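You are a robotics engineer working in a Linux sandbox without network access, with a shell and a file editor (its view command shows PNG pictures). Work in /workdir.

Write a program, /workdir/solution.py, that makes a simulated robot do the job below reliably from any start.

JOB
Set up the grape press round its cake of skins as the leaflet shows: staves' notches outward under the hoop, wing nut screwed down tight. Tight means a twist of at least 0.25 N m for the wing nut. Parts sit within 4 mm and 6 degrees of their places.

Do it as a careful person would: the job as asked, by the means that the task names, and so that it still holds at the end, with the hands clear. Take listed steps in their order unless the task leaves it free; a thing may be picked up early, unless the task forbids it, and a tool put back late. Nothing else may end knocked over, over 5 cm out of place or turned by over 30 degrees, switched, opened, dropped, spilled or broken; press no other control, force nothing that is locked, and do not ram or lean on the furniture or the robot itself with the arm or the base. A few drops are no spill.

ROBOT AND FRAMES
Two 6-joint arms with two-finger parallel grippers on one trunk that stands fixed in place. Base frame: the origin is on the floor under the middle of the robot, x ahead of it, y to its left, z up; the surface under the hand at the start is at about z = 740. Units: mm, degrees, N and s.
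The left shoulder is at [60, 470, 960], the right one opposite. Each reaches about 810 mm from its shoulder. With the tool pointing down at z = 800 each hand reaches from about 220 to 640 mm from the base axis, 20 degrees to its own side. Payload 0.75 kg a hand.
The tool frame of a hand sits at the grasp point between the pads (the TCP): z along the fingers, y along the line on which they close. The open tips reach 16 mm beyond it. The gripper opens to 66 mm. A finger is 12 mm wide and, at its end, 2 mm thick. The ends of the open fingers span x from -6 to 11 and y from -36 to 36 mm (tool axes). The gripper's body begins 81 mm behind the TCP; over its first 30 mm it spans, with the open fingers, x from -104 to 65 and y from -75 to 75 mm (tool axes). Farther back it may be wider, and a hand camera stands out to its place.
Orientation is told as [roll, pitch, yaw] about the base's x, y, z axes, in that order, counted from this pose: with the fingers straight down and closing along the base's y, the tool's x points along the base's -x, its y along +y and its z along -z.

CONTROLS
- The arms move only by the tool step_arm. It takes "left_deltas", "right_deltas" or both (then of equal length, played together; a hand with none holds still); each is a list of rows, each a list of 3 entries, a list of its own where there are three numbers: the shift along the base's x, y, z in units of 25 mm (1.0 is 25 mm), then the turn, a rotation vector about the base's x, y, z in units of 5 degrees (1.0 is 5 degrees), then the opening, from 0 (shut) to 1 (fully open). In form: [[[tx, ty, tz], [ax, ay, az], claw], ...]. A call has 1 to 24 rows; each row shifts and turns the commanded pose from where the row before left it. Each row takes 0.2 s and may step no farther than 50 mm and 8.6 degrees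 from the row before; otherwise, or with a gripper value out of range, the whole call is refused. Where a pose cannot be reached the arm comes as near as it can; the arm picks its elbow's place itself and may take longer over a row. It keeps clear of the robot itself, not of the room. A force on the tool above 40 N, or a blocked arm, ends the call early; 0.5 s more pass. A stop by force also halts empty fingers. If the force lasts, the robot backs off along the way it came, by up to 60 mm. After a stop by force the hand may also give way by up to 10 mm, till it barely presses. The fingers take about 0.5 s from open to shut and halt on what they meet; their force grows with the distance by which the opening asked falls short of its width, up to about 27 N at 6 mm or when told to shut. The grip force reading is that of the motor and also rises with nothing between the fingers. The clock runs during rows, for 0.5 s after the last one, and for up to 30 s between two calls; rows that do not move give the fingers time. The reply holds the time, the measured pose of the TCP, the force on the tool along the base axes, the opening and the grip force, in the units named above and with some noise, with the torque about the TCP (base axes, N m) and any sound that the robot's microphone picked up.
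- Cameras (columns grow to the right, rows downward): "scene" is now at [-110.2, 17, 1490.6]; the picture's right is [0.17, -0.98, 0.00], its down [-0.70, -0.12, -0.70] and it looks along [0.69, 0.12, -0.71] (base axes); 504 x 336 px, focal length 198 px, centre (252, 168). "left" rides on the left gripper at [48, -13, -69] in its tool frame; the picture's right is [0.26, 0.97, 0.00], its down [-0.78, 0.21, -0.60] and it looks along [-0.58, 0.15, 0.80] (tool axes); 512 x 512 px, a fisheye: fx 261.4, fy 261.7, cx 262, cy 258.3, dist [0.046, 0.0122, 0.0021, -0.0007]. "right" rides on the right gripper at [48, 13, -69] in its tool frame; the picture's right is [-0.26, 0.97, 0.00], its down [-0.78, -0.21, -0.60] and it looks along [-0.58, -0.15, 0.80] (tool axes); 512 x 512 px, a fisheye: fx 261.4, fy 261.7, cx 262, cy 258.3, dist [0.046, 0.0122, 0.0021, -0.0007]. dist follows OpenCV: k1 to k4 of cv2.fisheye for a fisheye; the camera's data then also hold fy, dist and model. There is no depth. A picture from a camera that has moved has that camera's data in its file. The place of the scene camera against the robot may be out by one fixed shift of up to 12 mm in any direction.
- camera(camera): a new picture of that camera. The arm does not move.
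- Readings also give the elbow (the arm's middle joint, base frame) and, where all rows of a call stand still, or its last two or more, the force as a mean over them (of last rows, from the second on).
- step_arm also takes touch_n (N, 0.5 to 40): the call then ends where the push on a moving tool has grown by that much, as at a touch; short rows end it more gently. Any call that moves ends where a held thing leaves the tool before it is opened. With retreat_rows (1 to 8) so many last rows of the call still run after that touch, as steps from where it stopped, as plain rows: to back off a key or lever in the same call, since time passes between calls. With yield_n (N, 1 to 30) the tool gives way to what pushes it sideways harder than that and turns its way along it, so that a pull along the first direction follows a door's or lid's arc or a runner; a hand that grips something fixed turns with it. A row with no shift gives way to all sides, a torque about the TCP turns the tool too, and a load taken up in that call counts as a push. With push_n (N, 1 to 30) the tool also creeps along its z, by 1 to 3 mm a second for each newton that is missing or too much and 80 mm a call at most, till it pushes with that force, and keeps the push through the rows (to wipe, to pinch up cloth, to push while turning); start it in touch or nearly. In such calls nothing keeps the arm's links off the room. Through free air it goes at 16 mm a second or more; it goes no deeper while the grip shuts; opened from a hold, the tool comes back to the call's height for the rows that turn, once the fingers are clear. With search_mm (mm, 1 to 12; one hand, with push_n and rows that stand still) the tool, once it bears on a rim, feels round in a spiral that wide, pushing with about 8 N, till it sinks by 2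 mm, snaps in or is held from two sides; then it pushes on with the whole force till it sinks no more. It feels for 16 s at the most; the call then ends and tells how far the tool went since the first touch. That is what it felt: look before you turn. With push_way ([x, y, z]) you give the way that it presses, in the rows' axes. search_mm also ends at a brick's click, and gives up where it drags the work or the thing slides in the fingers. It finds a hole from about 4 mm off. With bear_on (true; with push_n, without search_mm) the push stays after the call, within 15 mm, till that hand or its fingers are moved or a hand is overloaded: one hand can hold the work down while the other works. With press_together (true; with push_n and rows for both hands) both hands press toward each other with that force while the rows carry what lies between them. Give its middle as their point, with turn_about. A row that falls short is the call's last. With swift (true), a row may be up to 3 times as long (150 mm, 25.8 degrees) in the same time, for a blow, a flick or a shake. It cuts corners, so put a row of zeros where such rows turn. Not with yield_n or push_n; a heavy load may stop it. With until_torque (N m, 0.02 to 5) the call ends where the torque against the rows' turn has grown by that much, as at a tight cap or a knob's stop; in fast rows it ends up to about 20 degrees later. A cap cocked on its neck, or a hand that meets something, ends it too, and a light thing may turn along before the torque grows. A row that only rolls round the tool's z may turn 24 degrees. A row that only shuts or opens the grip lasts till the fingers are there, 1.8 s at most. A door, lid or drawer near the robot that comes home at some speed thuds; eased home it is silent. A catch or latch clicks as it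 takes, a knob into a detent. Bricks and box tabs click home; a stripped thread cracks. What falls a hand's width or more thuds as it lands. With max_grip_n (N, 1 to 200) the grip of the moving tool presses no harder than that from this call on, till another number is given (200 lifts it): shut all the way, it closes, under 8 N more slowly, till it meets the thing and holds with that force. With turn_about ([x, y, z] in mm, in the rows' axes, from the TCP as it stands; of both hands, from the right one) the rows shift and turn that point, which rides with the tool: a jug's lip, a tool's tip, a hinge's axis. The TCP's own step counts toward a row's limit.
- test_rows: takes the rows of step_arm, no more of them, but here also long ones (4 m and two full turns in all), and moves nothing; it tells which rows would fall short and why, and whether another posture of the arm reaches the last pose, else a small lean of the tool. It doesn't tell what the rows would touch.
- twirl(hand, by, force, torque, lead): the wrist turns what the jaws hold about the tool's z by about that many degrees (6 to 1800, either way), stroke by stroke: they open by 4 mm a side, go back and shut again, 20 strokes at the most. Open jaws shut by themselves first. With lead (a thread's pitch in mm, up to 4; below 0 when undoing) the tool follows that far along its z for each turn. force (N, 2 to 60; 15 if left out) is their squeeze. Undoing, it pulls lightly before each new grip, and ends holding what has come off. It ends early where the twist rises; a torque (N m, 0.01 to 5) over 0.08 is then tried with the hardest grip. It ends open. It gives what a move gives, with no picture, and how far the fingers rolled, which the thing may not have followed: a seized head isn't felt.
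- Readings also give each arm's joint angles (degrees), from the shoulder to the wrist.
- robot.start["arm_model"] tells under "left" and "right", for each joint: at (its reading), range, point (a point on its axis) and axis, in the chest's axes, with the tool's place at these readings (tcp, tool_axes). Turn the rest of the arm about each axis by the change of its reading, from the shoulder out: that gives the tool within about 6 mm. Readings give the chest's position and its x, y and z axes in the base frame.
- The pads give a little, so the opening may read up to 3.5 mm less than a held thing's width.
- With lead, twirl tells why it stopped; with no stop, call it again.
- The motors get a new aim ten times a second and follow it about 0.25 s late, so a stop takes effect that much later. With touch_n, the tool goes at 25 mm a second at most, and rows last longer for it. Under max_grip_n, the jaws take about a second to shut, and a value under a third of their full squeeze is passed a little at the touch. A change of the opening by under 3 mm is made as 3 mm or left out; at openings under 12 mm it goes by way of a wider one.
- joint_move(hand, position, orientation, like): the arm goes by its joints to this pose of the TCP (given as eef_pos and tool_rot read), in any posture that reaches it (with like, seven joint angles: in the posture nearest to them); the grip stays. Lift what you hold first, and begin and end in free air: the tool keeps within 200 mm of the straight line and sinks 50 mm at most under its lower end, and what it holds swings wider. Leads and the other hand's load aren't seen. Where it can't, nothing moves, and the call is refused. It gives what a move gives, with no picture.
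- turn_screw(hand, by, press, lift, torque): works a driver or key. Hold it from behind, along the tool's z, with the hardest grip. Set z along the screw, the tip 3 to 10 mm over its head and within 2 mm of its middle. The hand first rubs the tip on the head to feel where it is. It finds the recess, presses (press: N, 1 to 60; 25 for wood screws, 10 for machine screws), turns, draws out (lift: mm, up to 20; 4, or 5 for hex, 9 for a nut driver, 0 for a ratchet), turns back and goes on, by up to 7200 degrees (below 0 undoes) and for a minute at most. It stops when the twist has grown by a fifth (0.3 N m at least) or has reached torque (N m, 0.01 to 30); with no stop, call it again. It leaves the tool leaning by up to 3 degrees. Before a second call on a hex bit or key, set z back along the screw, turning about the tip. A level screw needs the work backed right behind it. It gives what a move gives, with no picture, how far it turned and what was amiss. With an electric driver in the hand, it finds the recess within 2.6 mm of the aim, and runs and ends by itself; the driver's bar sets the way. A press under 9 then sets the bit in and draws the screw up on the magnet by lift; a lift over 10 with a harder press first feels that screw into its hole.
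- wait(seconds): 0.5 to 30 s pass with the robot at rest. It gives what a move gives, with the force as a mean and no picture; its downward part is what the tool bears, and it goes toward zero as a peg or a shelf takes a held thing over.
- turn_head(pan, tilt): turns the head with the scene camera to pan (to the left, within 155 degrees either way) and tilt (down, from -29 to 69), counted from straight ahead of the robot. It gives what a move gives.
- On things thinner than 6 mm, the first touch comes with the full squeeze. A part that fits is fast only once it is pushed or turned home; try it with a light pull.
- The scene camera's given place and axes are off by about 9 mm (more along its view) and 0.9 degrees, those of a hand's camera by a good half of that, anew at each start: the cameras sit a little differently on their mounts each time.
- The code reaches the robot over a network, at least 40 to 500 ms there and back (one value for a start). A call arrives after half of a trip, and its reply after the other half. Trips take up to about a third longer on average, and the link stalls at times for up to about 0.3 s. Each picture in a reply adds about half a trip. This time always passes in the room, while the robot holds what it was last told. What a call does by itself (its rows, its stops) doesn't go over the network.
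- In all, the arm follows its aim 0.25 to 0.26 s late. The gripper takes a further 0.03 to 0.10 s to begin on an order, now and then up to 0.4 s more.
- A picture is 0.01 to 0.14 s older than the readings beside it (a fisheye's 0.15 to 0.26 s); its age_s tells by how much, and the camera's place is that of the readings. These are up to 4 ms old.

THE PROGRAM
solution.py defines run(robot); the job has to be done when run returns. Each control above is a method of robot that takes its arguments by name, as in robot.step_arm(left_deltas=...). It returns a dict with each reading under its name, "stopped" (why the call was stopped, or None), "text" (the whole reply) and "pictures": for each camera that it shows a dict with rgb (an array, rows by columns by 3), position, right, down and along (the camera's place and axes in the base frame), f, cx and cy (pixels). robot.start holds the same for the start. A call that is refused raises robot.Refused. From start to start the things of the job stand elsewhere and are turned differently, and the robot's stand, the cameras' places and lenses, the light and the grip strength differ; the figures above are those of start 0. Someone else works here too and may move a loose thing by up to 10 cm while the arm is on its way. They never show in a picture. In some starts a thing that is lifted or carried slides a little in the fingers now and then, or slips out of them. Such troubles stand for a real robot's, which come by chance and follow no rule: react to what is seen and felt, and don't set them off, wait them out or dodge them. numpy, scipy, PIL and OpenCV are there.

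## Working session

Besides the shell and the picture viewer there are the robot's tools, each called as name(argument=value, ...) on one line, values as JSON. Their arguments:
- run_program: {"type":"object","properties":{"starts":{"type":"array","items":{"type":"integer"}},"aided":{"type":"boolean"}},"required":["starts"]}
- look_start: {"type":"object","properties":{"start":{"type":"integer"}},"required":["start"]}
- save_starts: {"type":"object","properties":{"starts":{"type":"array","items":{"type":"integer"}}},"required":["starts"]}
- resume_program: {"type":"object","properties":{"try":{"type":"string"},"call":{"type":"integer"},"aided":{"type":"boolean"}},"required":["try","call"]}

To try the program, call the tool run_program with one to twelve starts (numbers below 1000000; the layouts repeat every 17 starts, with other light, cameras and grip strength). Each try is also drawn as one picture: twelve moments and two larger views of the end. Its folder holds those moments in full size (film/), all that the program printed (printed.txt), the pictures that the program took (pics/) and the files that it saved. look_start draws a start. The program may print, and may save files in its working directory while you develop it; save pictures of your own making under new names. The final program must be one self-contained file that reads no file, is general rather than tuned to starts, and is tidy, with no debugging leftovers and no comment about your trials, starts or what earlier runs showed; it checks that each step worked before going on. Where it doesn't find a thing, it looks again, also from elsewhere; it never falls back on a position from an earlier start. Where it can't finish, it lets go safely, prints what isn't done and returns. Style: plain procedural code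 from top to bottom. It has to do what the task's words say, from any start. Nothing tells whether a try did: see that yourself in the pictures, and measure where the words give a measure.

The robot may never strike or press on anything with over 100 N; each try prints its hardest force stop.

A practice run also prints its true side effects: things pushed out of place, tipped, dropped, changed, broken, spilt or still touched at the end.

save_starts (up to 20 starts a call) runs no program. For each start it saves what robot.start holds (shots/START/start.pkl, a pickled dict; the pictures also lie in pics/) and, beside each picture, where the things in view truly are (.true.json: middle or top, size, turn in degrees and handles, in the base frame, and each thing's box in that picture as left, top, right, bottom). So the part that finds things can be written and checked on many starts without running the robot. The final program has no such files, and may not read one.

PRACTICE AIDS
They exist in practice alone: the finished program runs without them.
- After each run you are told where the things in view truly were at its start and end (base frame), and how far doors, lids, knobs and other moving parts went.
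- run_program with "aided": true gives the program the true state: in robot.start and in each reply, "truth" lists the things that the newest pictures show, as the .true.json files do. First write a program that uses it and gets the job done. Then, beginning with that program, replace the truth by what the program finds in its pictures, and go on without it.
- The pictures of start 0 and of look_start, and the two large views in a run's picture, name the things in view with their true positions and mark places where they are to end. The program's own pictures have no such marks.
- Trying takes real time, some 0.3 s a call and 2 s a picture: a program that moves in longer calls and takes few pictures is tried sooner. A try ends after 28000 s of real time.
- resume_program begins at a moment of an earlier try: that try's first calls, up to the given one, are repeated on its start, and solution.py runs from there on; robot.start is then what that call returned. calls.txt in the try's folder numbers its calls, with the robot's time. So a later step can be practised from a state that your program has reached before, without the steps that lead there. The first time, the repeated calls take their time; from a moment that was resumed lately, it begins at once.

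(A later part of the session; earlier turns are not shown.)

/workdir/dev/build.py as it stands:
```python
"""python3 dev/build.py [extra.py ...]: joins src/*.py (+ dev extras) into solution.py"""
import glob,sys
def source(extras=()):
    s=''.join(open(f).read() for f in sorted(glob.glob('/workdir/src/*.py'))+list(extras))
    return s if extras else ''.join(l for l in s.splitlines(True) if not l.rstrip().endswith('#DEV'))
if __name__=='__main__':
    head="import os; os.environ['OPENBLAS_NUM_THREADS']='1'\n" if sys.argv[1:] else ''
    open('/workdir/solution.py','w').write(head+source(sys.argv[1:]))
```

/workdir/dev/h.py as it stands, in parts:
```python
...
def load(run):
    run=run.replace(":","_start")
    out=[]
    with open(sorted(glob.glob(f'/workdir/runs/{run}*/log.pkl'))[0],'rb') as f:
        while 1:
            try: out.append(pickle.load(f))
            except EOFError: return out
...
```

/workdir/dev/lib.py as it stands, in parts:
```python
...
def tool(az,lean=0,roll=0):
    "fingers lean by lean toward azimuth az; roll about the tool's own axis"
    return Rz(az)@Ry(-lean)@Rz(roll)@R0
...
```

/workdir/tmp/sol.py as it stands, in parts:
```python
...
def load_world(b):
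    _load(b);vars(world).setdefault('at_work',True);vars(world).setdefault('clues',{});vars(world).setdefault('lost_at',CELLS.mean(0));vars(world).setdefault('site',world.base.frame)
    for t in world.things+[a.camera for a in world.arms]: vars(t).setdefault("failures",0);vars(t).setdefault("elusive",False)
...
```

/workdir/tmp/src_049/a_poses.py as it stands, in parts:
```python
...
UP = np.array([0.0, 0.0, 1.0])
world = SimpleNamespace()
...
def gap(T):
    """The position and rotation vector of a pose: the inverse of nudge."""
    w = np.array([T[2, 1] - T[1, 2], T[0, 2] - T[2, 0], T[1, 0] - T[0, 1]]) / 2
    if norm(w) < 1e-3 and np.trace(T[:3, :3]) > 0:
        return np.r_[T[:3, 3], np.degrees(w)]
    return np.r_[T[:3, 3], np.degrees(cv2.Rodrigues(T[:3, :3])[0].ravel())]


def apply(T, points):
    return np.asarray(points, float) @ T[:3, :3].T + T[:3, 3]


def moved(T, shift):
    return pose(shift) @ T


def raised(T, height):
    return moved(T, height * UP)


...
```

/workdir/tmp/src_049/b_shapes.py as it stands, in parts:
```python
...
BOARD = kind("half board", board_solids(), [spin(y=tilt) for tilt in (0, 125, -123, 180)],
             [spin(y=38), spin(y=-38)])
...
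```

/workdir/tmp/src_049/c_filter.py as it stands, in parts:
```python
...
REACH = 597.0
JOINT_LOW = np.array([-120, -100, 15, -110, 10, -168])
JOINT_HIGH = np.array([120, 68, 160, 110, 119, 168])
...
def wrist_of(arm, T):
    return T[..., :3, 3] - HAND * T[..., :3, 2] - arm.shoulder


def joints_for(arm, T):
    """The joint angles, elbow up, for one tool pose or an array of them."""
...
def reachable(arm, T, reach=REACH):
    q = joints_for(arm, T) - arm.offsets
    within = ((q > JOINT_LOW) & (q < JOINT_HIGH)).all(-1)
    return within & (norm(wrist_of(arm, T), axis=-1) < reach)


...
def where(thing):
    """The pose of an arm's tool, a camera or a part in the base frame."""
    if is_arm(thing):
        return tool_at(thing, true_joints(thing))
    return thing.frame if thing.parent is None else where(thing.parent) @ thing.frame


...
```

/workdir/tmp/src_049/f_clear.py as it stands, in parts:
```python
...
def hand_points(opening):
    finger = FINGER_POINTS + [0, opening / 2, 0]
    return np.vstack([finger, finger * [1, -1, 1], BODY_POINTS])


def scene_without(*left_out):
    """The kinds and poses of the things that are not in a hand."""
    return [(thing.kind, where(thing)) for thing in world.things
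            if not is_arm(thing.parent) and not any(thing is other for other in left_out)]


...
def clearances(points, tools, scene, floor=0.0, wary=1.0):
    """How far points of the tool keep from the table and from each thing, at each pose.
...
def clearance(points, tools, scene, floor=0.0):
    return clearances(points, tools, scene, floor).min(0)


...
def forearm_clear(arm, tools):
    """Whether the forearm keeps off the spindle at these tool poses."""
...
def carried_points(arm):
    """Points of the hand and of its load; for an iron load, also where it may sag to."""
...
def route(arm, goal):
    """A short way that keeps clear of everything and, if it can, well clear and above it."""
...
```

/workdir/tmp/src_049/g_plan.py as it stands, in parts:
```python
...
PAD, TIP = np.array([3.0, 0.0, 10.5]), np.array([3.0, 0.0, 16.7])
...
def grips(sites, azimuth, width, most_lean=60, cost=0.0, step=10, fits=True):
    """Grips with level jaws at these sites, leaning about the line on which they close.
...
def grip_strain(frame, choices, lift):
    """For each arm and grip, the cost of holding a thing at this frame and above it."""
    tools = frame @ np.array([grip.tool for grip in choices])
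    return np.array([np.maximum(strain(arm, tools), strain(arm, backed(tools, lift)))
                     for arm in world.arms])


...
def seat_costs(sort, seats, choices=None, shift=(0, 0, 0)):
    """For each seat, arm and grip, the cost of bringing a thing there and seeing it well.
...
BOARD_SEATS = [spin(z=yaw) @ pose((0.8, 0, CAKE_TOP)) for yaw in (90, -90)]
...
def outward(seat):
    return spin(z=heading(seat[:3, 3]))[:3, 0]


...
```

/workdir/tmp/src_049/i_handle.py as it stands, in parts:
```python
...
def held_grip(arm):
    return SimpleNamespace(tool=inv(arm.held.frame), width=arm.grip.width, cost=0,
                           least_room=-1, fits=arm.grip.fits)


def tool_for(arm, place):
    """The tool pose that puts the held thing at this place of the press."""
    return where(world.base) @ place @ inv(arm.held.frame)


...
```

```bash
cd /workdir; cat src/i_handle.py; cat dev/rec.py
```

```text
# ------------------------------------------------------------------ taking and setting down

EMPTY = 1.2


def call_in_doubt(thing):
    """Has a loose thing looked at again before it is trusted."""
    thing.sightings, thing.visits, thing.elusive = 1, 0, False


def still_there(pic, thing):
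    """Measures a loose thing anew, and tells whether it is still about where it was.

    One that was missed before, and has since been seen from elsewhere, is just hard to make out.
    """
    before = where(thing)
    loosen(thing, [1.5, 1.5, 0.3, 0.2, 0.2, 1.5])
    if track(pic, thing, [doubt_of(thing, [7, 7, 0.3, 0.2, 0.2, 8])]):
        change = gap(inv(before) @ where(thing))
        return norm(change[:3]) < 12 and norm(change[3:]) < 15
    if thing.elusive and thing.sightings > 1:
        return True
    call_in_doubt(thing)
    thing.elusive = True
    return False


def rise(arm, height):
    """Lifts the hand straight up, and toward the shoulder where the arm is too short for that.
    A finger that may be underneath something is drawn out first."""
    if arm.held is None and is_slanting(where(arm)):
        glide(arm, backed(where(arm), 25), 6)
    inward = (arm.shoulder - where(arm)[:3, 3]) * [1, 1, 0]
    goals = [moved(where(arm), height * (UP + share * inward / norm(inward)))
             for share in (0, 0.15, 0.3, 0.6, 1)]
    return not glide(arm, next((goal for goal in goals if reachable(arm, goal)), goals[-1]), 8)


def take_hold(plan):
    """Closes the jaws on a thing, by sight, and tells whether they have it."""
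    arm, thing, grip, way = plan.arm, plan.thing, plan.grip, plan.way

    def goal(height):
        return backed(swung(thing, way.swing) @ tipped(thing, grip, way.tip).tool, height)

    opening = grip.width + way.play
    thing.facing = min(thing.facing, SURE_OF_FACING)
    clear_the_way(arm)
    set_opening(arm, min(opening, arm.opening))
    if not travel(arm, goal(HOVER)):
        return False
    set_opening(arm, opening)
    pic = take_picture(arm)
    if not (find_press(pic) and still_there(pic, thing)):
        return False
    settle(arm, goal(22), min(way.play / 9, 2.5), PAD)
    if not still_there(take_picture(arm), thing):
        rise(arm, HOVER - 22)
        return False
    settle(arm, goal(5), min(way.play / 11, 2), PAD)
    track(take_picture(arm), thing, [doubt_of(thing, [3, 3, 0.3, 0.2, 0.2, 3])])
    settle(arm, goal(0), 1.2, PAD)
    miss = gap(inv(where(arm)) @ goal(0)) * [1, 0, 1, 0, 1, 0]
    set_opening(arm, 0)
    set_opening(arm, 0)
    if not -4.5 < arm.width - grip.width < (way.play if abs(way.tip) > 30 else 2.5):
        set_opening(arm, opening)
        rise(arm, HOVER)
        call_in_doubt(thing)
        return False
    put(thing, where(arm) @ nudge(miss) @ inv(grip.tool), arm, [1.5, 1.5, 1.5, 2.5, 2.5, 2.5])
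    arm.held, arm.grip, arm.gripped = thing, grip, min(arm.width, grip.width)
    return True


def pick(plan):
    """Lifts a thing as planned, and tells whether it is in the hand."""
    arm, thing = plan.arm, plan.thing
    from_table, T = lies_flat(thing), where(thing)
    if not take_hold(plan):
        return False
    if T[2, 2] < 0.9:
        thing.facing = min(thing.facing, SURE_OF_FACING / 2)
    world.at_work, world.clues = True, {}
    note_load(arm)
    lift = HOVER if T[2, 3] < TABLE + 60 else thing.kind.lift
    if not (rise(arm, lift) and see_held(arm, 1)):
        return False
    if from_table and not (plan.way.tip or is_secure(arm)):
        say('  SLID')#DEV
        set_down(arm, resting(thing.kind, where(thing)))
    return arm.held is not None


def is_secure(arm):
    """Whether the pads still have the held thing well between them."""
    pad = apply(inv(arm.held.frame), [PAD])
    return arm.width > arm.gripped - 2 and distance_to(arm.held.kind, pad)[0] < 1.5


def check_grip(arm):
    """Notices a part that has slipped out of the hand."""
    if arm.held is not None and arm.width < EMPTY:
        say('  LOST')#DEV
        forget(arm.held)
        arm.held = None
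        set_opening(arm, 20)
        rise(arm, HOVER)


def slide_of(arm, size):
    """The covariance of a slide between the jaws, in the held thing's frame."""
    A = adjoint(inv(arm.held.frame) @ pose(PAD))
    return A @ np.diag(np.square([size, 0.15, size, 0.25, 2.5 * size, 0.25])) @ A.T


def find_in_hand(pic, arm):
    """Finds a held thing that has swung far round between the pads."""
    pad = inv(arm.held.frame) @ pose(PAD)
    swings = [pad @ spin(y=angle) @ inv(pad) for angle in range(-90, 91, 15)]
    fit, swing = best_variant(pic, arm.held, swings, slide_of(arm, 4))
    if not convincing(fit, 0.56):
        return False
    say('  SWUNG',gap(swing))#DEV
    put(arm.held, where(arm.held) @ swing, arm, [1, 1, 1, 1.5, 1.5, 1.5])
    world.cov[arm.held.at, arm.held.at] += slide_of(arm, 4)
    return track(pic, arm.held)


def see_held(arm, slide=0.3):
    """Measures the held thing and the press in one picture. After a carry, the slide is 1."""
    if arm.width < EMPTY:
        return False
    pic = take_picture(arm)
    loosen(world.base, [0.3, 0.3, 0, 0, 0, 0.2])
    world.cov[arm.held.at, arm.held.at] += slide_of(arm, slide)
    slight, far = [slide_of(arm, 3)], [slide_of(arm, 9)] * 2
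    seen = (track(pic, arm.held, slight + far * (slide >= 1)) or track(pic, arm.held, far)
            or find_in_hand(pic, arm))
    return find_press(pic) and seen


def carry(arm, seat):
    """Takes the held thing above its seat, by a new route if the press has been moved meanwhile,
    and looks whether it is still held well."""
    sort = arm.held.kind
    place = moved(seat, sort.lift * UP + sort.aside * outward(seat))
    for _ in range(3):
        if not (travel(arm, tool_for(arm, place)) and see_held(arm, 1) and is_secure(arm)):
            return False
        if norm((tool_for(arm, place) - where(arm))[:2, 3]) < 25:
            return True
        say('  carry again',error_from(arm,place))#DEV
    return False


def held_grip(arm):
    return SimpleNamespace(tool=inv(arm.held.frame), width=arm.grip.width, cost=0,
                           least_room=-1, fits=arm.grip.fits)


def tool_for(arm, place):
    """The tool pose that puts the held thing at this place of the press."""
    return where(world.base) @ place @ inv(arm.held.frame)


def error_from(arm, place):
    return gap(inv(where(world.base) @ place) @ where(arm.held))


def align(arm, place, slack):
    """Brings the held thing to a place of the press by sight, and tells whether it is about there."""
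    for _ in range(4):
        goal = tool_for(arm, place)
        room = clearance(hand_points(arm.width), goal[None], scene_without())
        if room < -1 or not reachable(arm, goal):
            say('  align: no room',room,reachable(arm,goal))#DEV
            return False
        settle(arm, goal, slack, arm.held.frame[:3, 3], (1, 1, 0.5))
        if not see_held(arm):
            return False
        error = error_from(arm, place)
        shift, turn = norm(error[:3] * [1, 1, 0.5]), norm(error[3:])
        if shift > 15 or (shift < slack and turn < 1 + slack / 2):
            break
    if not(shift < slack + 2.5 and turn < 4): say('  align: off',error)#DEV
    return shift < slack + 2.5 and turn < 4


def feed(arm, places, pace=1.5):
    """Leads the held thing slowly through places of the press, where it may touch."""
    tools = [where(arm)] + [tool_for(arm, place) for place in places]
    path = [q for A, B in zip(tools, tools[1:]) for q in straight(arm, A, B, pace)]
    return not follow(arm, path, free=False)


def press_down(arm, place):
    """Lowers the held thing to a place. The arm is soft: if it stops short, it is sent deeper."""
    for deeper in (0, 4, 8):
        feed(arm, [raised(place, -deeper)])
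        if error_from(arm, place)[2] < 3:
            break
    say('  deeper',deeper,force(arm)) if deeper else 0#DEV


def let_go(arm, play):
    """Opens the jaws, as far as the play or the room allows, and lifts the hand off the thing."""
    thing, scene = arm.held, scene_without()
    tools = np.array([backed(where(arm), height) for height in (0, 15, 30)])
    while play > 6 and clearance(hand_points(arm.grip.width + play), tools, scene, 8).min() < 1.5:
        play -= 2
    put(thing, where(thing), None, [2, 2, 2, 2, 2, 2])
    unsettle_press()
    arm.held = None
    set_opening(arm, arm.grip.width + play)
    note_load(arm)
    rise(arm, HOVER)
    return thing


def set_down(arm, spot):
    """Stands the held thing on the table, without pressing: a stave tips at a touch."""
    def goal(height):
        return raised(spot, height) @ inv(arm.held.frame)

    if norm((where(arm.held) - spot)[:2, 3]) < 15 or travel(arm, goal(HOVER)):
        see_held(arm, 1)
        settle(arm, goal(10), 2)
        see_held(arm)
        if arm.width < EMPTY:
            return False
        settle(arm, goal(2.2), 1.2, arm.held.frame[:3, 3])
        miss = gap(inv(raised(spot, 2.2)) @ where(arm.held))
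        say('  before release',miss,force(arm))#DEV
        if norm(miss[:3]) < 5 and norm(miss[3:]) < 5:
            thing = let_go(arm, 20)
            put(thing, resting(thing.kind, spot), None, [3, 3, 0.3, 0.2, 0.2, 3])
            return still_there(take_picture(arm), thing)
        rise(arm, HOVER)
    if arm.width > EMPTY:
        world.bad_spots.append(spot[:2, 3])
    return False


def stopover_for(arm, seats=()):
    """A place on the table for the held part: if possible, one that gives a better grip for these
    seats; at worst, one where it is set down just as it hangs in the jaws."""
    part, grip = arm.held, [held_grip(arm)]
    before = np.array([[0 if other is arm else np.inf] for other in world.arms])
    anyhow = np.zeros((2, len(part.kind.grips)))
    tool = pointing((0, 0, 0), 0, 15)
    points = np.vstack([FINGER_POINTS, apply(part.frame, part.kind.cloud)])
    hanging = raised(tool, 1 - apply(tool, points)[:, 2].min()) @ part.frame
    return (seats and plan_stopover(part, grip, before, seat_costs(part.kind, seats).min(0))
            or plan_stopover(part, grip, before, anyhow)
            or best_stopover(part.kind, hanging, grip, before, anyhow, scene_without(part)))


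def put_away(arm):
    """Sets down whatever the hand holds, where it is easy to take again."""
    for _ in range(5):
        check_grip(arm)
        stop = arm.held and stopover_for(arm)
        if stop:
            set_down(arm, stop.spot)


def shove(thing, site, way, far):
    """Pushes a thing with the shut fingertips, from a free site of its own frame."""
    ahead, costs = where(thing)[:3, :3] @ way, shove_costs(thing, site, way, far)
    side, index = cheapest(costs)
    arm = world.arms[side]

    def goal(height):
        return backed(pose(apply(where(thing), site)) @ SHOVES[index].tool, height)

    if costs.min() == np.inf or not clear_the_way(arm):
        return False
    set_opening(arm, 0)
    if not travel(arm, goal(HOVER)):
        return False
    for height in (15, 0):
        pic = take_picture(arm)
        if not (find_press(pic) and (thing is world.base or still_there(pic, thing))):
            rise(arm, HOVER)
            return False
        settle(arm, goal(height), 1.2, TIP)
    here, steps = where(arm), np.arange(0, 20, 0.25)
    fingers = apply(inv(where(thing)) @ here, hand_points(0))
    free = sum(distance_to(thing.kind, fingers + step * way).min() > 0 for step in steps) / 4
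    glide(arm, moved(here, (free + far) * ahead), 2, free=False)
    settle(arm, moved(here, (free + far) * ahead), 1.0, TIP)
    gone = (apply(where(arm), TIP) - apply(here, TIP)) @ ahead - free
    say('  shoved',arm.side,round(costs.min(),1),free,round(far,1),round(gone,1),force(arm))#DEV
    thing.frame = thing.frame @ pose(max(gone, 0) * way)
    loosen(thing, np.array([1, 1, 0, 0, 0, 0.7]) * (1 + far / 6))
    glide(arm, moved(where(arm), -5 * ahead), 3)
    return rise(arm, HOVER)


def push_free(thing):
    """Pushes a loose thing into the open if no grip can take it where it lies."""
    stuck = pick_options(thing, scene_without(thing))[0].min() == np.inf
    push = stuck and plan_push(thing, 45)
    say('  push',stuck,push)#DEV
    if not (push and shove(thing, push.site, push.way, 45)):
        return False
    call_in_doubt(thing)
    return True


import pickle,time,io,sys
np.set_printoptions(precision=1,suppress=True,linewidth=170)
KINDS={k.name:k for k in (BASE,STAVE,HOOP,BOARD,BLOCK,PLATE,NUT,RACK,LEAFLET,JUG)}
NAMES={'press base':BASE,'oak stave':STAVE,'iron hoop':HOOP,'half board':BOARD,'dark block':BLOCK,'pressure plate':PLATE,'wing nut':NUT,'stave holder':RACK}
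def dump_world():
    f=io.BytesIO();p=pickle.Pickler(f);ids={id(k):n for n,k in KINDS.items()};p.persistent_id=lambda o:ids.get(id(o))
    p.dump({k:v for k,v in vars(world).items() if k not in('robot','reply','clues')});return f.getvalue()
def load_world(b):
    _load(b);vars(world).setdefault('at_work',True);vars(world).setdefault('clues',{});vars(world).setdefault('lost_at',CELLS.mean(0));vars(world).setdefault('site',world.base.frame)
    for t in world.things+[a.camera for a in world.arms]: vars(t).setdefault("failures",0);vars(t).setdefault("elusive",False)
def _load(b):
    u=pickle.Unpickler(io.BytesIO(b));u.persistent_load=KINDS.get;vars(world).update(u.load())
class Recorder:
    def __init__(s,robot): s.r=robot;s.start=s.last=robot.start;s.Refused=robot.Refused;s.f=open('log.pkl','wb');s.n=s.t=0;s.truth=robot.start.get('truth');s.put('start',{},robot.start)
    def put(s,*e): pickle.dump(e,s.f);s.f.flush()
    def __getattr__(s,name):
        def call(**k):
            if s.n and hasattr(world,'arms'): s.put('world',{'n':s.n},dump_world() if s.prev=='camera' or name=='camera' else None)
            r=getattr(s.r,name)(**k);s.n+=1;s.prev=name;s.last=r if 'time' in r else s.last;s.t=s.last.get('time',0);s.truth=r.get('truth',s.truth)
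            q=dict(r)
            if name!='camera': q['pictures']={}
            s.put(name,k,q);return r
        return call
def save(tag): open(f'ck_{tag}.pkl','wb').write(pickle.dumps((world.robot.n,dump_world())));say('checkpoint',tag)
def resume(robot,path):
    n,b=pickle.load(open('/workdir/runs/'+path,'rb'));load_world(b);world.robot=Recorder(robot);world.robot.n=n;world.robot.prev=None
    for a in world.arms:
        if path<'036': a.lag=a.lag-load_on(a,a.read)*SAG;a.friction=FRICTION;a.lag_cov=np.array([np.diag([.2,(f/8)**2]) for f in FRICTION])
def say(*a): print(f"[{world.robot.n} {world.robot.t:.0f}s]",*a,flush=True)
def force(arm): return np.array(world.robot.last[arm.side+'_contact_force'])
def truth_of(thing):
    c=[t for t in world.robot.truth or [] if NAMES.get(t['name']) is thing.kind];b=[t for t in world.robot.truth or [] if t['name']=='press base']
    if not c or not b: return None
    t=min(c,key=lambda t:norm(middle_of(thing)-t['centre']));return 'true-base',np.array(t['centre'])-b[0]['centre'][:2]-0 if 0 else np.array(t['centre'])-[*b[0]['centre'][:2],TABLE],t['yaw'],t['tilt'],'est',middle_of(thing)-where(world.base)[:3,3]
def compare(truth,things=None):
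    out=[];free=list(things or world.things)
    for t in truth:
        k=NAMES.get(t['name']);c=[a for a in free if a.kind is k]
        a=min(c,key=lambda a:norm(middle_of(a)-t['centre']),default=None)
        if a is None or norm(middle_of(a)-t['centre'])>40: out.append(f"MISS {t['name']} {t['centre']}");continue
        free.remove(a);d=middle_of(a)-t['centre'];y=wrap(heading(where(a)[:3,0])-t['yaw'],k.turns) if k is not PLATE else 0
        out.append(f"{k.name[:2]}({d[0]:.0f},{d[1]:.0f},{y:.0f})"+("L" if where(a)[2,2]<.9 else "")+("?" if a.sightings<2 else "")+(f"f{a.facing:.0f}" if k is STAVE else ''))
    return ' '.join(out+[f"{'EXTRA ' if a.kind in NAMES.values() and a.kind is not RACK else ''}{a.kind.name[:4]}{where(a)[:2,3].round()}#{a.sightings}" for a in free])
def true_press():
    T=world.robot.truth or [];b=[t for t in T if t['name']=='press base']
    if not b: return ''
    c=np.array(b[0]['centre'][:2]);R=spin(z=-wrap(b[0]['yaw'],90))[:2,:2];o=[f"base {c} {b[0]['yaw']} est{where(world.base)[:2,3]-c}"]
    for t in T:
        d=R@(t['centre'][:2]-c)
        if norm(d)<75 and t is not b[0]: o.append(f"{norm(d):.0f}/{t['tilt']}" if 'stave' in t['name'] else f"{t['name'].split()[-1]}({d[0]:.1f},{d[1]:.1f},{t['centre'][2]-740:.0f},{wrap(t['yaw']-b[0]['yaw'],90):.0f},{t['tilt']})")
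    return ' '.join(o)
def true_leans():
    T=world.robot.truth or [];b=[t for t in T if t['name']=='press base']
    if not b: return ''
    c=np.array(b[0]['centre'][:2]);R=spin(z=-wrap(b[0]['yaw'],90))[:2,:2]
    S=sorted([(wrap(heading(R@(t['centre'][:2]-c))-10),norm(t['centre'][:2]-c),t['tilt']) for t in T if 'stave' in t['name'] and 'oak' in t['name']])
    return ' '.join(f"{61-r:.1f}/{t}" for a,r,t in S)
```

```bash
cd /workdir/dev; cat h.py; cat ed.py; cat ../src/e_motion.py
```

```text
"""offline harness: from h import *; sol = the solution's namespace"""
import os; os.environ['OPENBLAS_NUM_THREADS']='1'
import sys,pickle,time,glob; sys.path.insert(0,'/workdir/dev')
import build
open(f'/workdir/tmp/sol{os.getpid()}','w').write(build.source(['/workdir/dev/rec.py']));os.replace(f'/workdir/tmp/sol{os.getpid()}','/workdir/tmp/sol.py');sys.path.insert(0,'/workdir/tmp')
from sol import *
import sol
cv2.setNumThreads(1)
def load(run):
    run=run.replace(":","_start")
    out=[]
    with open(sorted(glob.glob(f'/workdir/runs/{run}*/log.pkl'))[0],'rb') as f:
        while 1:
            try: out.append(pickle.load(f))
            except EOFError: return out
def drawn(pic,things=None,size=512,box=None):
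    im=(255*(pic.smooth[:,:,::-1]/255.)**0.65).astype('u1')
    c,h=(np.array([256,256.]),256) if box is None else box
    s=size/(2*h);M=np.array([[s,0,size/2-s*c[0]],[0,s,size/2-s*c[1]]]);im=cv2.warpAffine(im,M,(size,size),flags=cv2.INTER_CUBIC if s>1 else cv2.INTER_AREA)
    for t in world.things if things is None else things:
        T=where(t);r=outline(pic,t.kind.solids,inv(where(pic.camera))@T,occluders(pic,t.kind,T,[t]),4 if s<2 else 2.5)
        for u in r.uv@M[:,:2].T+M[:,2]: cv2.circle(im,(int(round(u[0])),int(round(u[1]))),0 if s<3 else 1,(0,255,0),-1)
    return im[::-1,::-1].copy()
def sheet(ims,c,name='/workdir/tmp/a.png'):
    ims=list(ims)
    while len(ims)%c: ims.append(ims[0]*0)
    cv2.imwrite(name,np.vstack([np.hstack(ims[i:i+c]) for i in range(0,len(ims),c)]))
def pictures(run,after=True):
    """yields (call number, pic) with the world as it was just after (or before) that picture was used"""
    L=load(run)
    for i,(name,k,r) in enumerate(L):
        if name=='camera' and L[i-1][0]=='world':
            n=L[i-1][1]['n']+1;b=L[i+1][2] if after and i+1<len(L) and L[i+1][2] else L[i-1][2]
            def get(b=b,r=r,k=k,pre=L[i-1][2]):
                load_world(pre);reads=[(a.read,a.width) for a in world.arms];load_world(b)
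                for a,(rd,w) in zip(world.arms,reads): a.read,a.width=rd,w
                arm=world.arms[k['camera']=='right'];world.robot=SimpleNamespace(camera=lambda camera:r,truth=r.get('truth'),n=n,last=r)
                keep=sol.fade_play
                if b is not pre: sol.fade_play=lambda arm:None
                pic=take_picture(arm);sol.fade_play=keep;return pic
            yield n,get
def sub(f,a,b):
    f='/workdir/src/'+[x for x in __import__('os').listdir('/workdir/src') if x.startswith(f)][0]
    s=open(f).read(); assert s.count(a)==1,(f,s.count(a),a); open(f,'w').write(s.replace(a,b))
def redo(f,name,new):
    """replaces the function of this name"""
    import re
    f='/workdir/src/'+[x for x in __import__('os').listdir('/workdir/src') if x.startswith(f)][0]
    s=open(f).read(); m=re.search(r'^def '+name+r'\(.*?(?=\n\n\n|\n\Z)',s,re.S|re.M); assert m,name
    open(f,'w').write(s[:m.start()]+new.strip('\n')+s[m.end():] if new else s[:m.start()].rstrip('\n')+s[m.end():])


# ------------------------------------------------------------------ moving

OPEN = 66.0
FRICTION = np.array([0.13, 1.0, 0.4, 0.15, 0.18, 0.15])
SAG = np.array([0, 1.5, 0, 0, 0, 0])
LAG_RANGE = np.array([[-0.6, -1.0, -0.8, -0.8, -0.8, -0.8], [0.6, 1.2, 1.4, 0.8, 0.8, 0.8]])
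JITTER = np.array([0.1, 0.15, 0.22, 0.35, 0.25, 0.4])


def read_pose(reply, side):
    roll, pitch, yaw = reply[side + "_tool_rot"]
    return pose(reply[side + "_eef_pos"], (0, 0, yaw)) @ spin(y=pitch) @ spin(x=roll) @ spin(y=180)


def take_readings(reply):
    for arm in world.arms:
        arm.read = joints_for(arm, read_pose(reply, arm.side))
        arm.width = reply[arm.side + "_grip_width"]


def load_on(arm, q):
    """A factor for each joint's sag and friction: the shoulder's grows as the arm reaches out."""
    out = norm(wrist_of(arm, tool_at(arm, q))[:2])
    return np.array([1, max(out / 500 - 0.12, 0.15), 1, 1, 1, 1])


def trailing(arm, q):
    """How far the joints come to rest from their command, given the way they last moved."""
    return arm.lag + load_on(arm, q) * (SAG - arm.friction * arm.way)


def new_arm(side, start):
    """An arm at its start. Its lag is the part of the joints' trailing that has to be learned."""
    sign = -1 if side == "left" else 1
    tool, shot = read_pose(start, side), start["pictures"][side]
    lens = np.eye(4)
    lens[:3] = np.transpose([shot["right"], shot["down"], shot["along"], shot["position"]])
    arm = SimpleNamespace(
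        side=side, shoulder=np.array([60, -470 * sign, 960.0]),
        signs=np.array([sign, 1, 1, sign, 1, sign]), offsets=np.zeros(6), play=np.zeros(6),
        at=new_unknowns(OFFSET_SPREAD), play_at=new_unknowns(PLAY_SPREAD), way=np.zeros(6),
        command=pointing(tool[:3, 3] + 7 * UP, 0), opening=OPEN, white=None, held=None,
        adrift=False, knows_press=False)
    arm.read = arm.read_at_picture = joints_for(arm, tool)
    arm.lag = arm.read - joints_for(arm, arm.command) - load_on(arm, arm.read) * SAG
    arm.friction = FRICTION
    arm.lag_cov = np.array([np.diag([1, (friction / 8) ** 2]) for friction in FRICTION])
    arm.camera = new_thing(None, nudge(gap(inv(tool) @ lens)), arm, MOUNT_SPREAD)
    return arm


def row_to(arm, command):
    shift = command[:3, 3] - arm.command[:3, 3]
    turn = gap(command @ inv(arm.command))[3:]
    count = int(max(norm(shift) / 48, norm(turn) / 8.4)) + 1
    arm.command = command
    return [[(shift / count / 25).tolist(), (turn / count / 5).tolist(), arm.opening / OPEN]] * count


def send(arm, rows, **options):
    """Plays rows on one arm and tells why they were stopped, if they were."""
    for first in range(0, len(rows), 24):
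        reply = world.robot.step_arm(**{arm.side + "_deltas": rows[first:first + 24]}, **options)
        take_readings(reply)
        world.reply = reply
        if reply["stopped"] or arm.side + " hand out of reach" in reply["text"]:
            arm.way, arm.adrift = np.zeros(6), True
            arm.command = tool_at(arm, arm.read - trailing(arm, arm.read))
            return reply["stopped"] or "out of reach"
    return None


def learn_lag(arm, command, shift):
    """Improves each joint's lag and friction from how far it trails its command.

    After a stop, or where no lag can explain it, the command was not what it was taken for.
    """
    surprise, load = arm.read - command - trailing(arm, arm.read), load_on(arm, arm.read)
    telling = (shift * arm.way > 0.15) | (surprise * arm.way < 0)
    telling |= np.abs(surprise) > 2 * arm.friction * load
    if arm.adrift or np.abs(surprise).max() > 1.8:
        arm.command = tool_at(arm, command + surprise * (telling | (norm(shift) > 3)))
        arm.adrift = norm(shift) <= 3
        return
    slope = np.c_[np.ones(6), -arm.way * load]
    spread = np.einsum("jab,jb->ja", arm.lag_cov, slope)
    gain = telling[:, None] * spread / ((slope * spread).sum(1) + JITTER ** 2)[:, None]
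    lag, arm.friction = arm.lag + gain[:, 0] * surprise, arm.friction + gain[:, 1] * surprise
    arm.lag = np.clip(lag, *LAG_RANGE)
    arm.command = tool_at(arm, command + lag - arm.lag)
    arm.lag_cov = arm.lag_cov - gain[:, :, None] * spread[:, None]


def note_load(arm):
    """A load taken up or let go changes how far the arm sags."""
    arm.lag_cov[:, 0, 0] += np.square([0, 0.25, 0.25, 0, 0.15, 0])


def follow(arm, path, free=True, **options):
    """Leads the arm through true joint angles, allowing for its joints' sag and friction."""
    before = last = arm.read
    command, rows = joints_for(arm, arm.command), []
    for q in path:
        aim = q - arm.offsets - arm.play
        moving = np.abs(aim - last) > 0.06
        arm.way = np.where(moving, np.sign(aim - last), arm.way)
        command = np.where(moving, aim - trailing(arm, aim), command)
        last = np.where(moving, aim, last)
        rows += row_to(arm, tool_at(arm, command))
    stopped = send(arm, rows + row_to(arm, arm.command), **options)
    shift = arm.read - before
    arm.lag_cov[:, 0, 0] += (0.012 * norm(shift)) ** 2 + (JITTER / 4) ** 2
    if free and not stopped:
        learn_lag(arm, command, shift)
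    return stopped


def straight(arm, A, B, pace):
    """Joint angles along the straight way from A to B, a pace apart."""
    far = max(norm(B[:3, 3] - A[:3, 3]) / pace, norm(gap(inv(A) @ B)[3:]) / min(7, pace / 3))
    return [joints_for(arm, between(A, B, share)) for share in np.linspace(0, 1, int(far) + 2)[1:]]


def glide(arm, goal, pace=12, **options):
    return follow(arm, straight(arm, where(arm), goal, pace), **options)


def settle(arm, goal, slack=1.0, point=(0, 0, 0), weights=(1, 1, 1)):
    """Goes to a pose near by, and corrects until the point of the tool is within the slack."""
    for _ in range(5):
        here = where(arm)
        off = norm((apply(goal, point) - apply(here, point)) * weights)
        if off < slack and norm(gap(inv(here) @ goal)[3:]) < max(0.7, slack / 2):
            return True
        if glide(arm, goal):
            return False
    return False


def set_opening(arm, opening, **options):
    arm.opening = float(np.clip(opening, 0, OPEN))
    return send(arm, row_to(arm, arm.command) * 3, **options)
```

```bash
cd /workdir/dev; cat > t1.py <<'E'
from h import *
L=load('049:106')
W={k['n']:r for n,k,r in L if n=='world' and r}
world.robot=SimpleNamespace(n=0,t=0,truth=None)
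for n in (535,536,556,557,664,665):
    if n not in W: continue
    load_world(W[n]);arm=world.arms[1]
    if arm.held is None: continue
    g=held_grip(arm);seat=BOARD_SEATS[0]
    print(n,arm.grip.width,gap(inv(arm.grip.tool)@g.tool),apply(arm.grip.tool,PAD),apply(g.tool,PAD))
    for gg in (arm.grip,g):
        fr=where(world.base)@seat
        print('  ',seat_costs(BOARD,[seat],[gg])[0,:,0],grip_strain(fr,[gg],58).ravel())
        for h in (0,58):
            T=raised(fr,h)@gg.tool;q=joints_for(arm,T)-arm.offsets;print('     ',q,norm(wrist_of(arm,T)),REACH,forearm_clear(arm,T),clearance(hand_points(18),T[None],scene_without(),8))
    print(seat_costs(BOARD,[seat])[0].min(1), np.isfinite(seat_costs(BOARD,[seat])[0]).sum(1))
c=seat_costs(BOARD,[seat])[0]
for s in (0,1):
  for i in np.argsort(c[s])[:12]: print(s,round(c[s,i],1),round(BOARD.grips[i].cost,1),apply(BOARD.grips[i].tool,PAD),BOARD.grips[i].tool[:3,2])
print(JOINT_LOW,JOINT_HIGH,where(world.base),seat_costs(BOARD,BOARD_SEATS).min(2))
E
python3 t1.py
```

```text
535 14 [-0.3 -0.  -0.2  0.  -0.2  0. ] [26. 12. 25.] [26.  11.9 25.3]
   [4.9 5.5] [0.6 1.2]
      [ 56.8  53.   49.3 -36.9  66.2  79.4] 573.328035459513 597.0 True [1.9]
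      [ 56.8  50.4  43.1 -34.8  73.   73.5] 583.0517288981845 597.0 True [5.1]
   [4.8 5.4] [0.6 1.2]
      [ 56.8  53.   49.4 -37.   66.2  79.6] 573.2036047773087 597.0 True [1.9]
      [ 56.8  50.3  43.2 -35.   73.   73.6] 582.9267424771451 597.0 True [5.1]
[4.9 5.5] [2 1]
536 14 [ 0.5  0.3 -0.1  0.4 -0.1 -0.5] [26. 12. 25.] [26.2 12.4 24.8]
   [4.9 5.5] [0.6 1.2]
      [ 56.8  53.   49.3 -36.9  66.2  79.4] 573.3275287819588 597.0 True [1.9]
      [ 56.8  50.4  43.1 -34.8  73.   73.5] 583.0512514568868 597.0 True [5.1]
   [5.8 6.6] [0.5 1.3]
      [ 56.9  53.4  48.6 -37.   66.9  78.9] 574.5457669279494 597.0 True [1.5]
      [ 56.9  50.9  42.3 -35.1  73.7  73. ] 584.1954469429116 597.0 True [5.5]
[4.9 5.5] [2 1]
556 14 [-0.3 -0.  -0.2  0.   0.  -0. ] [26. 12. 25.] [26.  11.9 25.3]
   [4.9 5.5] [0.6 1.2]
      [ 56.8  53.   49.3 -36.9  66.2  79.5] 573.391655882068 597.0 True [1.9]
      [ 56.8  50.4  43.1 -34.9  73.   73.5] 583.1148132364319 597.0 True [5.1]
   [4.7 5.4] [0.6 1.2]
      [ 56.7  53.   49.2 -36.8  66.3  79.4] 573.5252975527254 597.0 True [1.9]
      [ 56.7  50.4  43.  -34.8  73.1  73.4] 583.2870050945551 597.0 True [5.]
[4.9 5.5] [2 1]
557 14 [ 0.1  0.2 -0.5  0.1 -0.1 -0.9] [26. 12. 25.] [26.2 12.4 25.3]
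   [4.9 5.5] [0.6 1.2]
      [ 56.8  53.   49.3 -36.9  66.2  79.4] 573.3896081062431 597.0 True [1.9]
      [ 56.8  50.4  43.1 -34.9  73.   73.5] 583.1128296963525 597.0 True [5.1]
   [5.9 6.6] [0.6 1.2]
      [ 56.8  53.1  49.1 -36.9  66.5  78.5] 573.7687189885722 597.0 True [1.5]
      [ 56.8  50.5  42.9 -34.9  73.3  72.6] 583.5000216930426 597.0 True [5.4]
[4.9 5.5] [2 1]
664 14 [ 0.6 -0.  -0.4 -0.  -0.2  0. ] [26. 12. 25.] [26.  12.7 25. ]
   [4.9 5.5] [0.6 1.2]
      [ 56.8  53.1  49.2 -36.9  66.2  79.4] 573.5350755138829 597.0 True [1.9]
      [ 56.8  50.5  43.  -34.9  73.1  73.5] 583.2628119414697 597.0 True [5.1]
   [5.9 6.5] [0.6 1.2]
      [ 56.9  53.   49.5 -37.1  66.2  79.7] 573.0448656727071 597.0 True [1.5]
      [ 56.9  50.3  43.4 -35.1  72.9  73.8] 582.734128523815 597.0 True [5.7]
[4.9 5.5] [2 1]
665 14 [ 1.   0.1  0.7 -0.2 -0.3 -0.5] [26. 12. 25.] [26.1 12.2 23.8]
   [4.9 5.5] [0.6 1.2]
      [ 56.8  53.   49.3 -36.9  66.2  79.4] 573.4360498746358 597.0 True [1.9]
      [ 56.8  50.4  43.1 -34.9  73.   73.5] 583.164258472378 597.0 True [5.1]
   [5.4 6. ] [0.6 1.2]
      [ 56.9  52.9  49.8 -37.3  65.7  79.4] 572.4366397121023 597.0 True [1.7]
      [ 56.9  50.2  43.9 -35.2  72.4  73.5] 582.0048616965145 597.0 True [5.3]
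[4.9 5.5] [2 1]
0 4.9 1.2 [26. 12. 25.] [-0.  -0.6 -0.8]
0 6.9 1.3 [26. 12. 25.] [-0.  -0.5 -0.9]
0 inf 3.1 [ 26. -24.  25.] [-0.  -0.9 -0.5]
0 inf 2.5 [ 26. -24.  25.] [-0.  -0.8 -0.6]
0 inf 1.5 [ 26. -24.  25.] [-0.  -0.3 -0.9]
0 inf 1.3 [ 26. -24.  25.] [-0.  -0.2 -1. ]
0 inf 2.1 [ 26. -24.  25.] [-0.  -0.6 -0.8]
0 inf 1.7 [ 26. -24.  25.] [-0.  -0.5 -0.9]
0 inf 1.0 [ 26. -24.  25.] [ 0.   0.3 -0.9]
0 inf 1.2 [ 26. -24.  25.] [ 0.   0.5 -0.9]
0 inf 1.6 [ 26. -24.  25.] [ 0.   0.6 -0.8]
0 inf 2.0 [ 26. -24.  25.] [ 0.   0.8 -0.6]
1 5.5 1.2 [26. 12. 25.] [-0.  -0.6 -0.8]
1 inf 3.1 [ 26. -24.  25.] [-0.  -0.9 -0.5]
1 inf 2.1 [ 26. -24.  25.] [-0.  -0.6 -0.8]
1 inf 2.5 [ 26. -24.  25.] [-0.  -0.8 -0.6]
1 inf 1.5 [ 26. -24.  25.] [-0.  -0.3 -0.9]
1 inf 1.3 [ 26. -24.  25.] [-0.  -0.2 -1. ]
1 inf 0.8 [ 26. -24.  25.] [ 0.  0. -1.]
1 inf 1.7 [ 26. -24.  25.] [-0.  -0.5 -0.9]
1 inf 1.0 [ 26. -24.  25.] [ 0.   0.3 -0.9]
1 inf 1.2 [ 26. -24.  25.] [ 0.   0.5 -0.9]
1 inf 1.6 [ 26. -24.  25.] [ 0.   0.6 -0.8]
1 inf 2.0 [ 26. -24.  25.] [ 0.   0.8 -0.6]
[-120 -100   15 -110   10 -168] [120  68 160 110 119 168] [[  1.    0.2   0.  503.1]
 [ -0.2   1.    0.  -43.9]
 [ -0.   -0.    1.  740. ]
 [  0.    0.    0.    1. ]] [[4.9 5.5]
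 [inf 3.6]]
```

```bash
cd /workdir/dev; cat > t1.py <<'E'
from h import *
L=load('049:106')
W={k['n']:r for n,k,r in L if n=='world' and r}
world.robot=SimpleNamespace(n=0,t=0,truth=None)
load_world(W[536]);arm=world.arms[1]
seat=BOARD_SEATS[0]
place = moved(seat, BOARD.lift * UP + BOARD.aside * outward(seat))
goal=tool_for(arm,place);print(goal,reachable(arm,goal),norm(wrist_of(arm,goal)),joints_for(arm,goal),forearm_clear(arm,goal))
print(route(arm,goal) is None)
scene=scene_without()
print([(s.name,T[:3,3].round()) for s,T in scene])
print(clearances(carried_points(arm),goal[None],scene).ravel())
E
python3 t1.py; cat ../src/a_poses.py
```

```text
[[ -0.8   0.2   0.6 496.2]
 [  0.1   1.   -0.1   7.4]
 [ -0.6  -0.   -0.8 932.6]
 [  0.    0.    0.    1. ]] False 604.3022286090587 [ 58.3  62.7  19.5 -37.5  83.4  68.5] True
False
[('press base', array([503., -44., 740.])), ('leaflet', array([734., -65., 742.])), ('rack', array([438., 234., 740.])), ('wing nut', array([625., 190., 740.])), ('stave', array([554., -10., 766.])), ('stave', array([538., -94., 766.])), ('stave', array([564., -56., 766.])), ('stave', array([469.,   6., 766.])), ('hoop', array([504., -44., 847.])), ('stave', array([ 491., -104.,  766.])), ('stave', array([515.,  16., 766.])), ('half board', array([ 607., -203.,  740.])), ('block', array([ 506., -339.,  740.])), ('block', array([ 600., -438.,  740.])), ('pressure plate', array([ 424., -493.,  740.])), ('stave', array([443., -32., 766.])), ('jug', array([ 849., -448.,  740.])), ('stave', array([453., -78., 766.]))]
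[12. 12. 12. 12. 12. 12. 12. 12. 12. 12. 12. 12. 12. 12. 12. 12. 12. 12. 12. 12.]
"""Sets up the grape press: staves, hoop, boards, blocks, plate and wing nut.

The hand cameras find the parts by fitting their shapes to the pictures. One
Kalman filter keeps the parts' places together with the errors of the arms'
joints and of the cameras' mounts. Units are mm, degrees and N.
"""
import itertools
from types import SimpleNamespace

import cv2
import numpy as np
from numpy.linalg import inv, norm, solve
from scipy.spatial.transform import Rotation

TABLE = 740.0
TABLE_AREA = (170, 950, -720, 720)
UP = np.array([0.0, 0.0, 1.0])
world = SimpleNamespace()


# ------------------------------------------------------------------ poses

def pose(shift=(0, 0, 0), turn=(0, 0, 0)):
    """A 4 x 4 pose from a position and a rotation vector."""
    T = np.eye(4)
    T[:3, :3] = cv2.Rodrigues(np.radians(np.asarray(turn, float)))[0]
    T[:3, 3] = shift
    return T


def spin(x=0.0, y=0.0, z=0.0):
    return pose(turn=(x, y, z))


def nudge(twist):
    return pose(twist[:3], twist[3:])


def gap(T):
    """The position and rotation vector of a pose: the inverse of nudge."""
    w = np.array([T[2, 1] - T[1, 2], T[0, 2] - T[2, 0], T[1, 0] - T[0, 1]]) / 2
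    if norm(w) < 1e-3 and np.trace(T[:3, :3]) > 0:
        return np.r_[T[:3, 3], np.degrees(w)]
    return np.r_[T[:3, 3], np.degrees(cv2.Rodrigues(T[:3, :3])[0].ravel())]


def apply(T, points):
    return np.asarray(points, float) @ T[:3, :3].T + T[:3, 3]


def moved(T, shift):
    return pose(shift) @ T


def raised(T, height):
    return moved(T, height * UP)


def heading(v):
    return np.degrees(np.arctan2(v[1], v[0]))


def wrap(angle, period=360):
    return (angle + period / 2) % period - period / 2


def between(A, B, share):
    """The pose that lies this share of the straight way from A to B."""
    return A @ nudge(share * gap(inv(A) @ B))


def pointing(place, azimuth, lean=0.0, roll=0.0):
    """A tool pose whose fingers lean from straight down toward the azimuth."""
    return pose(place, (0, 0, azimuth)) @ spin(y=-lean) @ spin(z=roll) @ spin(y=180)
```

```bash
cd /workdir; cut -c1-250 runs/049_start112/out.txt | awk '/hoop0/{f=1} f' | head -70
```

```text
[446 932s] checkpoint hoop0
[446 932s] hoop right 4.8 lean 35.0 way 0 0 22 cost 3.6  [ 312.5 -222.7  749.1]
[461 955s]   pick True 4.3 [-0.6 -0.5 -0.7 -0.7  0.2  0.4]
[472 976s]   aligned [ 0.6 -0.6 28.5  0.2 -0.  -0. ] [ 4.7  4.4 -5.4] [-0.5 -0.6 -0.8 -1.   0.4  0.5]
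[474 981s]   fed [ 0.5 -0.2  1.  -0.5 -0.  -0.1]
[475 981s]   sunk 5.0 [0. 1. 0.] [ 0.3 -0.5  1.1 -0.5  0.  -0.3] [-5.3 -4.3 -2.6] [-0.6 -0.6 -0.7 -1.1  0.5  0.7]
[478 986s]   seated? [-1.5 -1.4  1.1 -0.2  0.2 -1. ] ('true-base', array([  2.,  -3., 115.]), 98.0, 0, 'est', array([  1.5,  -1.5, 116.1]))
[488 1017s]   leans 0 [ 0.2  0.9  0.2 -0.9  4.2  3.2  3.3  4.3] -0.0/0 -0.8/0 -0.0/0 -0.8/1 0.8/1 1.2/2 2.2/2 2.1/2
[504 1046s]   astride left 1.8 [ 0.  0. 93.] [-0.4 -0.2  0.1 -0.  -0.1  0.1] [-4.8  3.8 -0.3]
[510 1056s]   leans 0 [ 0.5 -0.2  0.6  0.1  1.3  2.3  2.3  0.6] -0.0/0 -0.8/0 -0.0/0 0.2/1 0.8/1 1.2/1 0.8/1 0.0/0
[530 1078s]   astride left 3.6 [ 0. 14. 93.] [-2.8  4.2  3.3 -0.6  0.1 -0.3] [-2.6  4.3 19.1]
[536 1094s]   leans 0 [0.7 0.7 6.4 0.3 4.8 1.3 5.8 0.1] -0.0/0 -0.8/0 2.2/4 -0.8/0 1.6/3 1.2/1 2.8/4 0.0/0
[542 1113s]   PRESS NOT SEEN
[548 1120s]   PRESS NOT SEEN
[554 1129s]   PRESS NOT SEEN
[558 1136s]   astride right 3.2 [ 0.  0. 93.] [-19.1 -15.6 -15.4   1.1  -2.4   1.7] [-1.3 -0.8  0.7]
[564 1147s]   leans 2 [ 0.6  0.3 -0.   0.9  4.1  1.4  7.5  0.5] -0.0/0 -0.8/0 3.0/4 0.2/1 1.4/3 0.2/0 3.6/4 0.0/0
[570 1166s]   PRESS NOT SEEN
[576 1173s]   PRESS NOT SEEN
[582 1181s]   PRESS NOT SEEN
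[587 1188s]   astride left 3.8 [ 0.  0. 93.] [-13.2   2.9  -9.1  -1.3  -0.5   1.2] [-17.9  -1.7  34.5]
[593 1198s]   PRESS NOT SEEN
[593 1198s]   leans 1 [0.  0.3 6.3 0.1 5.1 1.6 6.4 1.3] 0.2/0 0.3/0 3.2/4 -0.7/0 0.2/1 -0.7/0 3.2/4 0.3/0
[605 1215s]   astride left 2.9 [ 0.  0. 93.] [ -9.3  -1.2 -28.8  -1.3  -0.9   0.4] [-3.6  3.   6.7]
[611 1225s]   leans 1 [ 0.2  0.3  7.4  0.4  4.8  0.5  7.5 -0.1] 0.2/0 -0.7/0 3.8/5 0.3/0 2.4/3 0.3/0 3.0/4 -0.8/0
[624 1243s]   astride left 3.9 [ 0.  0. 93.] [-11.    3.5 -29.   -2.4  -0.9   0.6] [0.2 0.4 6.7]
[630 1255s]   leans 1 [ 0.2 -0.1  7.7 -1.   5.3  0.5  8.7  0.7] -0.3/0 -0.2/0 3.9/4 -0.4/0 2.5/3 -0.4/0 2.5/4 -0.2/0
[630 1255s] checkpoint board0
[630 1255s] half board right 14 lean 0.0 way 0 0 22 cost 12.1 stop [ 507.  -319.5  758.8]
[645 1287s]   pick True 13.2 [ 2.  -0.2  0.8  0.2  0.6 -0.2]
[653 1301s]   before release [-0.4  0.1 -0.4  0.2 -0.   0.1] [0.4 1.4 0.7]
[656 1305s]   set down True [312.6 -83.1]
[656 1305s] half board left 14 lean 30.0 way 0 0 22 cost 5.8  [325.9 -60.1 759. ]
[676 1338s]   pick True 13.0 [ 0.4  0.5  0.2 -0.2  0.4  0.7]
[678 1344s]   PRESS NOT SEEN
[684 1352s]   SWUNG [-0.1 21.  -0.4 45.   0.3 -0.2]
[684 1352s]   PRESS NOT SEEN
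[693 1395s]   before release [ 0.  -0.6  0.5 -0.1  0.3  0. ] [-1.7  3.9  0.2]
[696 1399s]   set down False [320.8  59.4]
[696 1399s] half board right 14 lean 20.0 way 0 0 22 cost 12.4 stop [ 513.8 -163.4  759.3]
[712 1434s]   pick True 13.0 [ 0.8  0.  -1.4  0.4  0.4 -0.1]
[722 1450s]   before release [-0.3 -0.2 -0.6 -0.  -0.  -0.1] [-2.8 -4.5  0.6]
[725 1454s]   set down True [312.6 -83.1]
[725 1454s] half board left 14 lean 30.0 way 0 0 22 cost 5.9  [326.2 -61.  759.1]
[742 1487s]   pick True 13.0 [ 0.   0.5 -0.1 -0.2  0.3  0.9]
[744 1492s]   PRESS NOT SEEN
[746 1495s]   PRESS NOT SEEN
[754 1512s]   before release [ 0.1 -0.4 -0.5 -0.2  0.1  0. ] [-1.4  4.1  1.1]
[757 1516s]   set down True [312.6 -83.1]
[757 1516s] half board left 14 lean 30.0 way 0 0 22 cost 8.2  [325.9 -60.1 759.1]
[774 1536s]   pick True 13.0 [-0.9  0.5 -2.  -0.1  0.1  0.7]
[776 1541s]   PRESS NOT SEEN
[778 1544s]   PRESS NOT SEEN
[790 1566s]   before release [ 2.3  1.1 -2.3  0.1 -0.1  0.2] [ 0.7 -2.5  5. ]
[793 1570s]   set down True [312.6 -83.1]
[793 1570s] half board left 14 lean 30.0 way 0 0 22 cost 8.2  [325.3 -57.9 759.1]
[811 1590s]   pick True 13.0 [-1.4  0.5 -1.9 -0.1  0.4  0.9]
[814 1599s]   PRESS NOT SEEN
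[816 1602s]   PRESS NOT SEEN
[822 1616s]   before release [ 0.4 -0.5  0.2 -0.1  0.1 -0. ] [-0.8  2.4  1.2]
[825 1620s]   set down True [312.6 -83.1]
[825 1620s] half board left 14 lean 10.0 way 0 0 22 cost 12.6 stop [295.8  71.9 758.9]
[843 1654s]   pick True 13.0 [-0.6  0.4  2.4 -0.3 -0.4  0.3]
[852 1675s]   before release [-0.8 -0.  -0.5  0.2  0.2 -0. ] [-2.   4.3  0.7]
[855 1679s]   set down True [275.5 107.2]
[855 1679s] half board left 14 lean 30.0 way 0 0 22 cost 6.0  [295.5  90.  759.1]
[871 1704s]   pick True 13.0 [-0.3  0.4  0.3 -0.3  0.1  0.5]
[874 1716s]   PRESS NOT SEEN
[876 1719s]   PRESS NOT SEEN
[885 1740s]   before release [-0.3 -0.   0.2  0.2  0.1  0. ] [-2.4  2.2  1.6]
```

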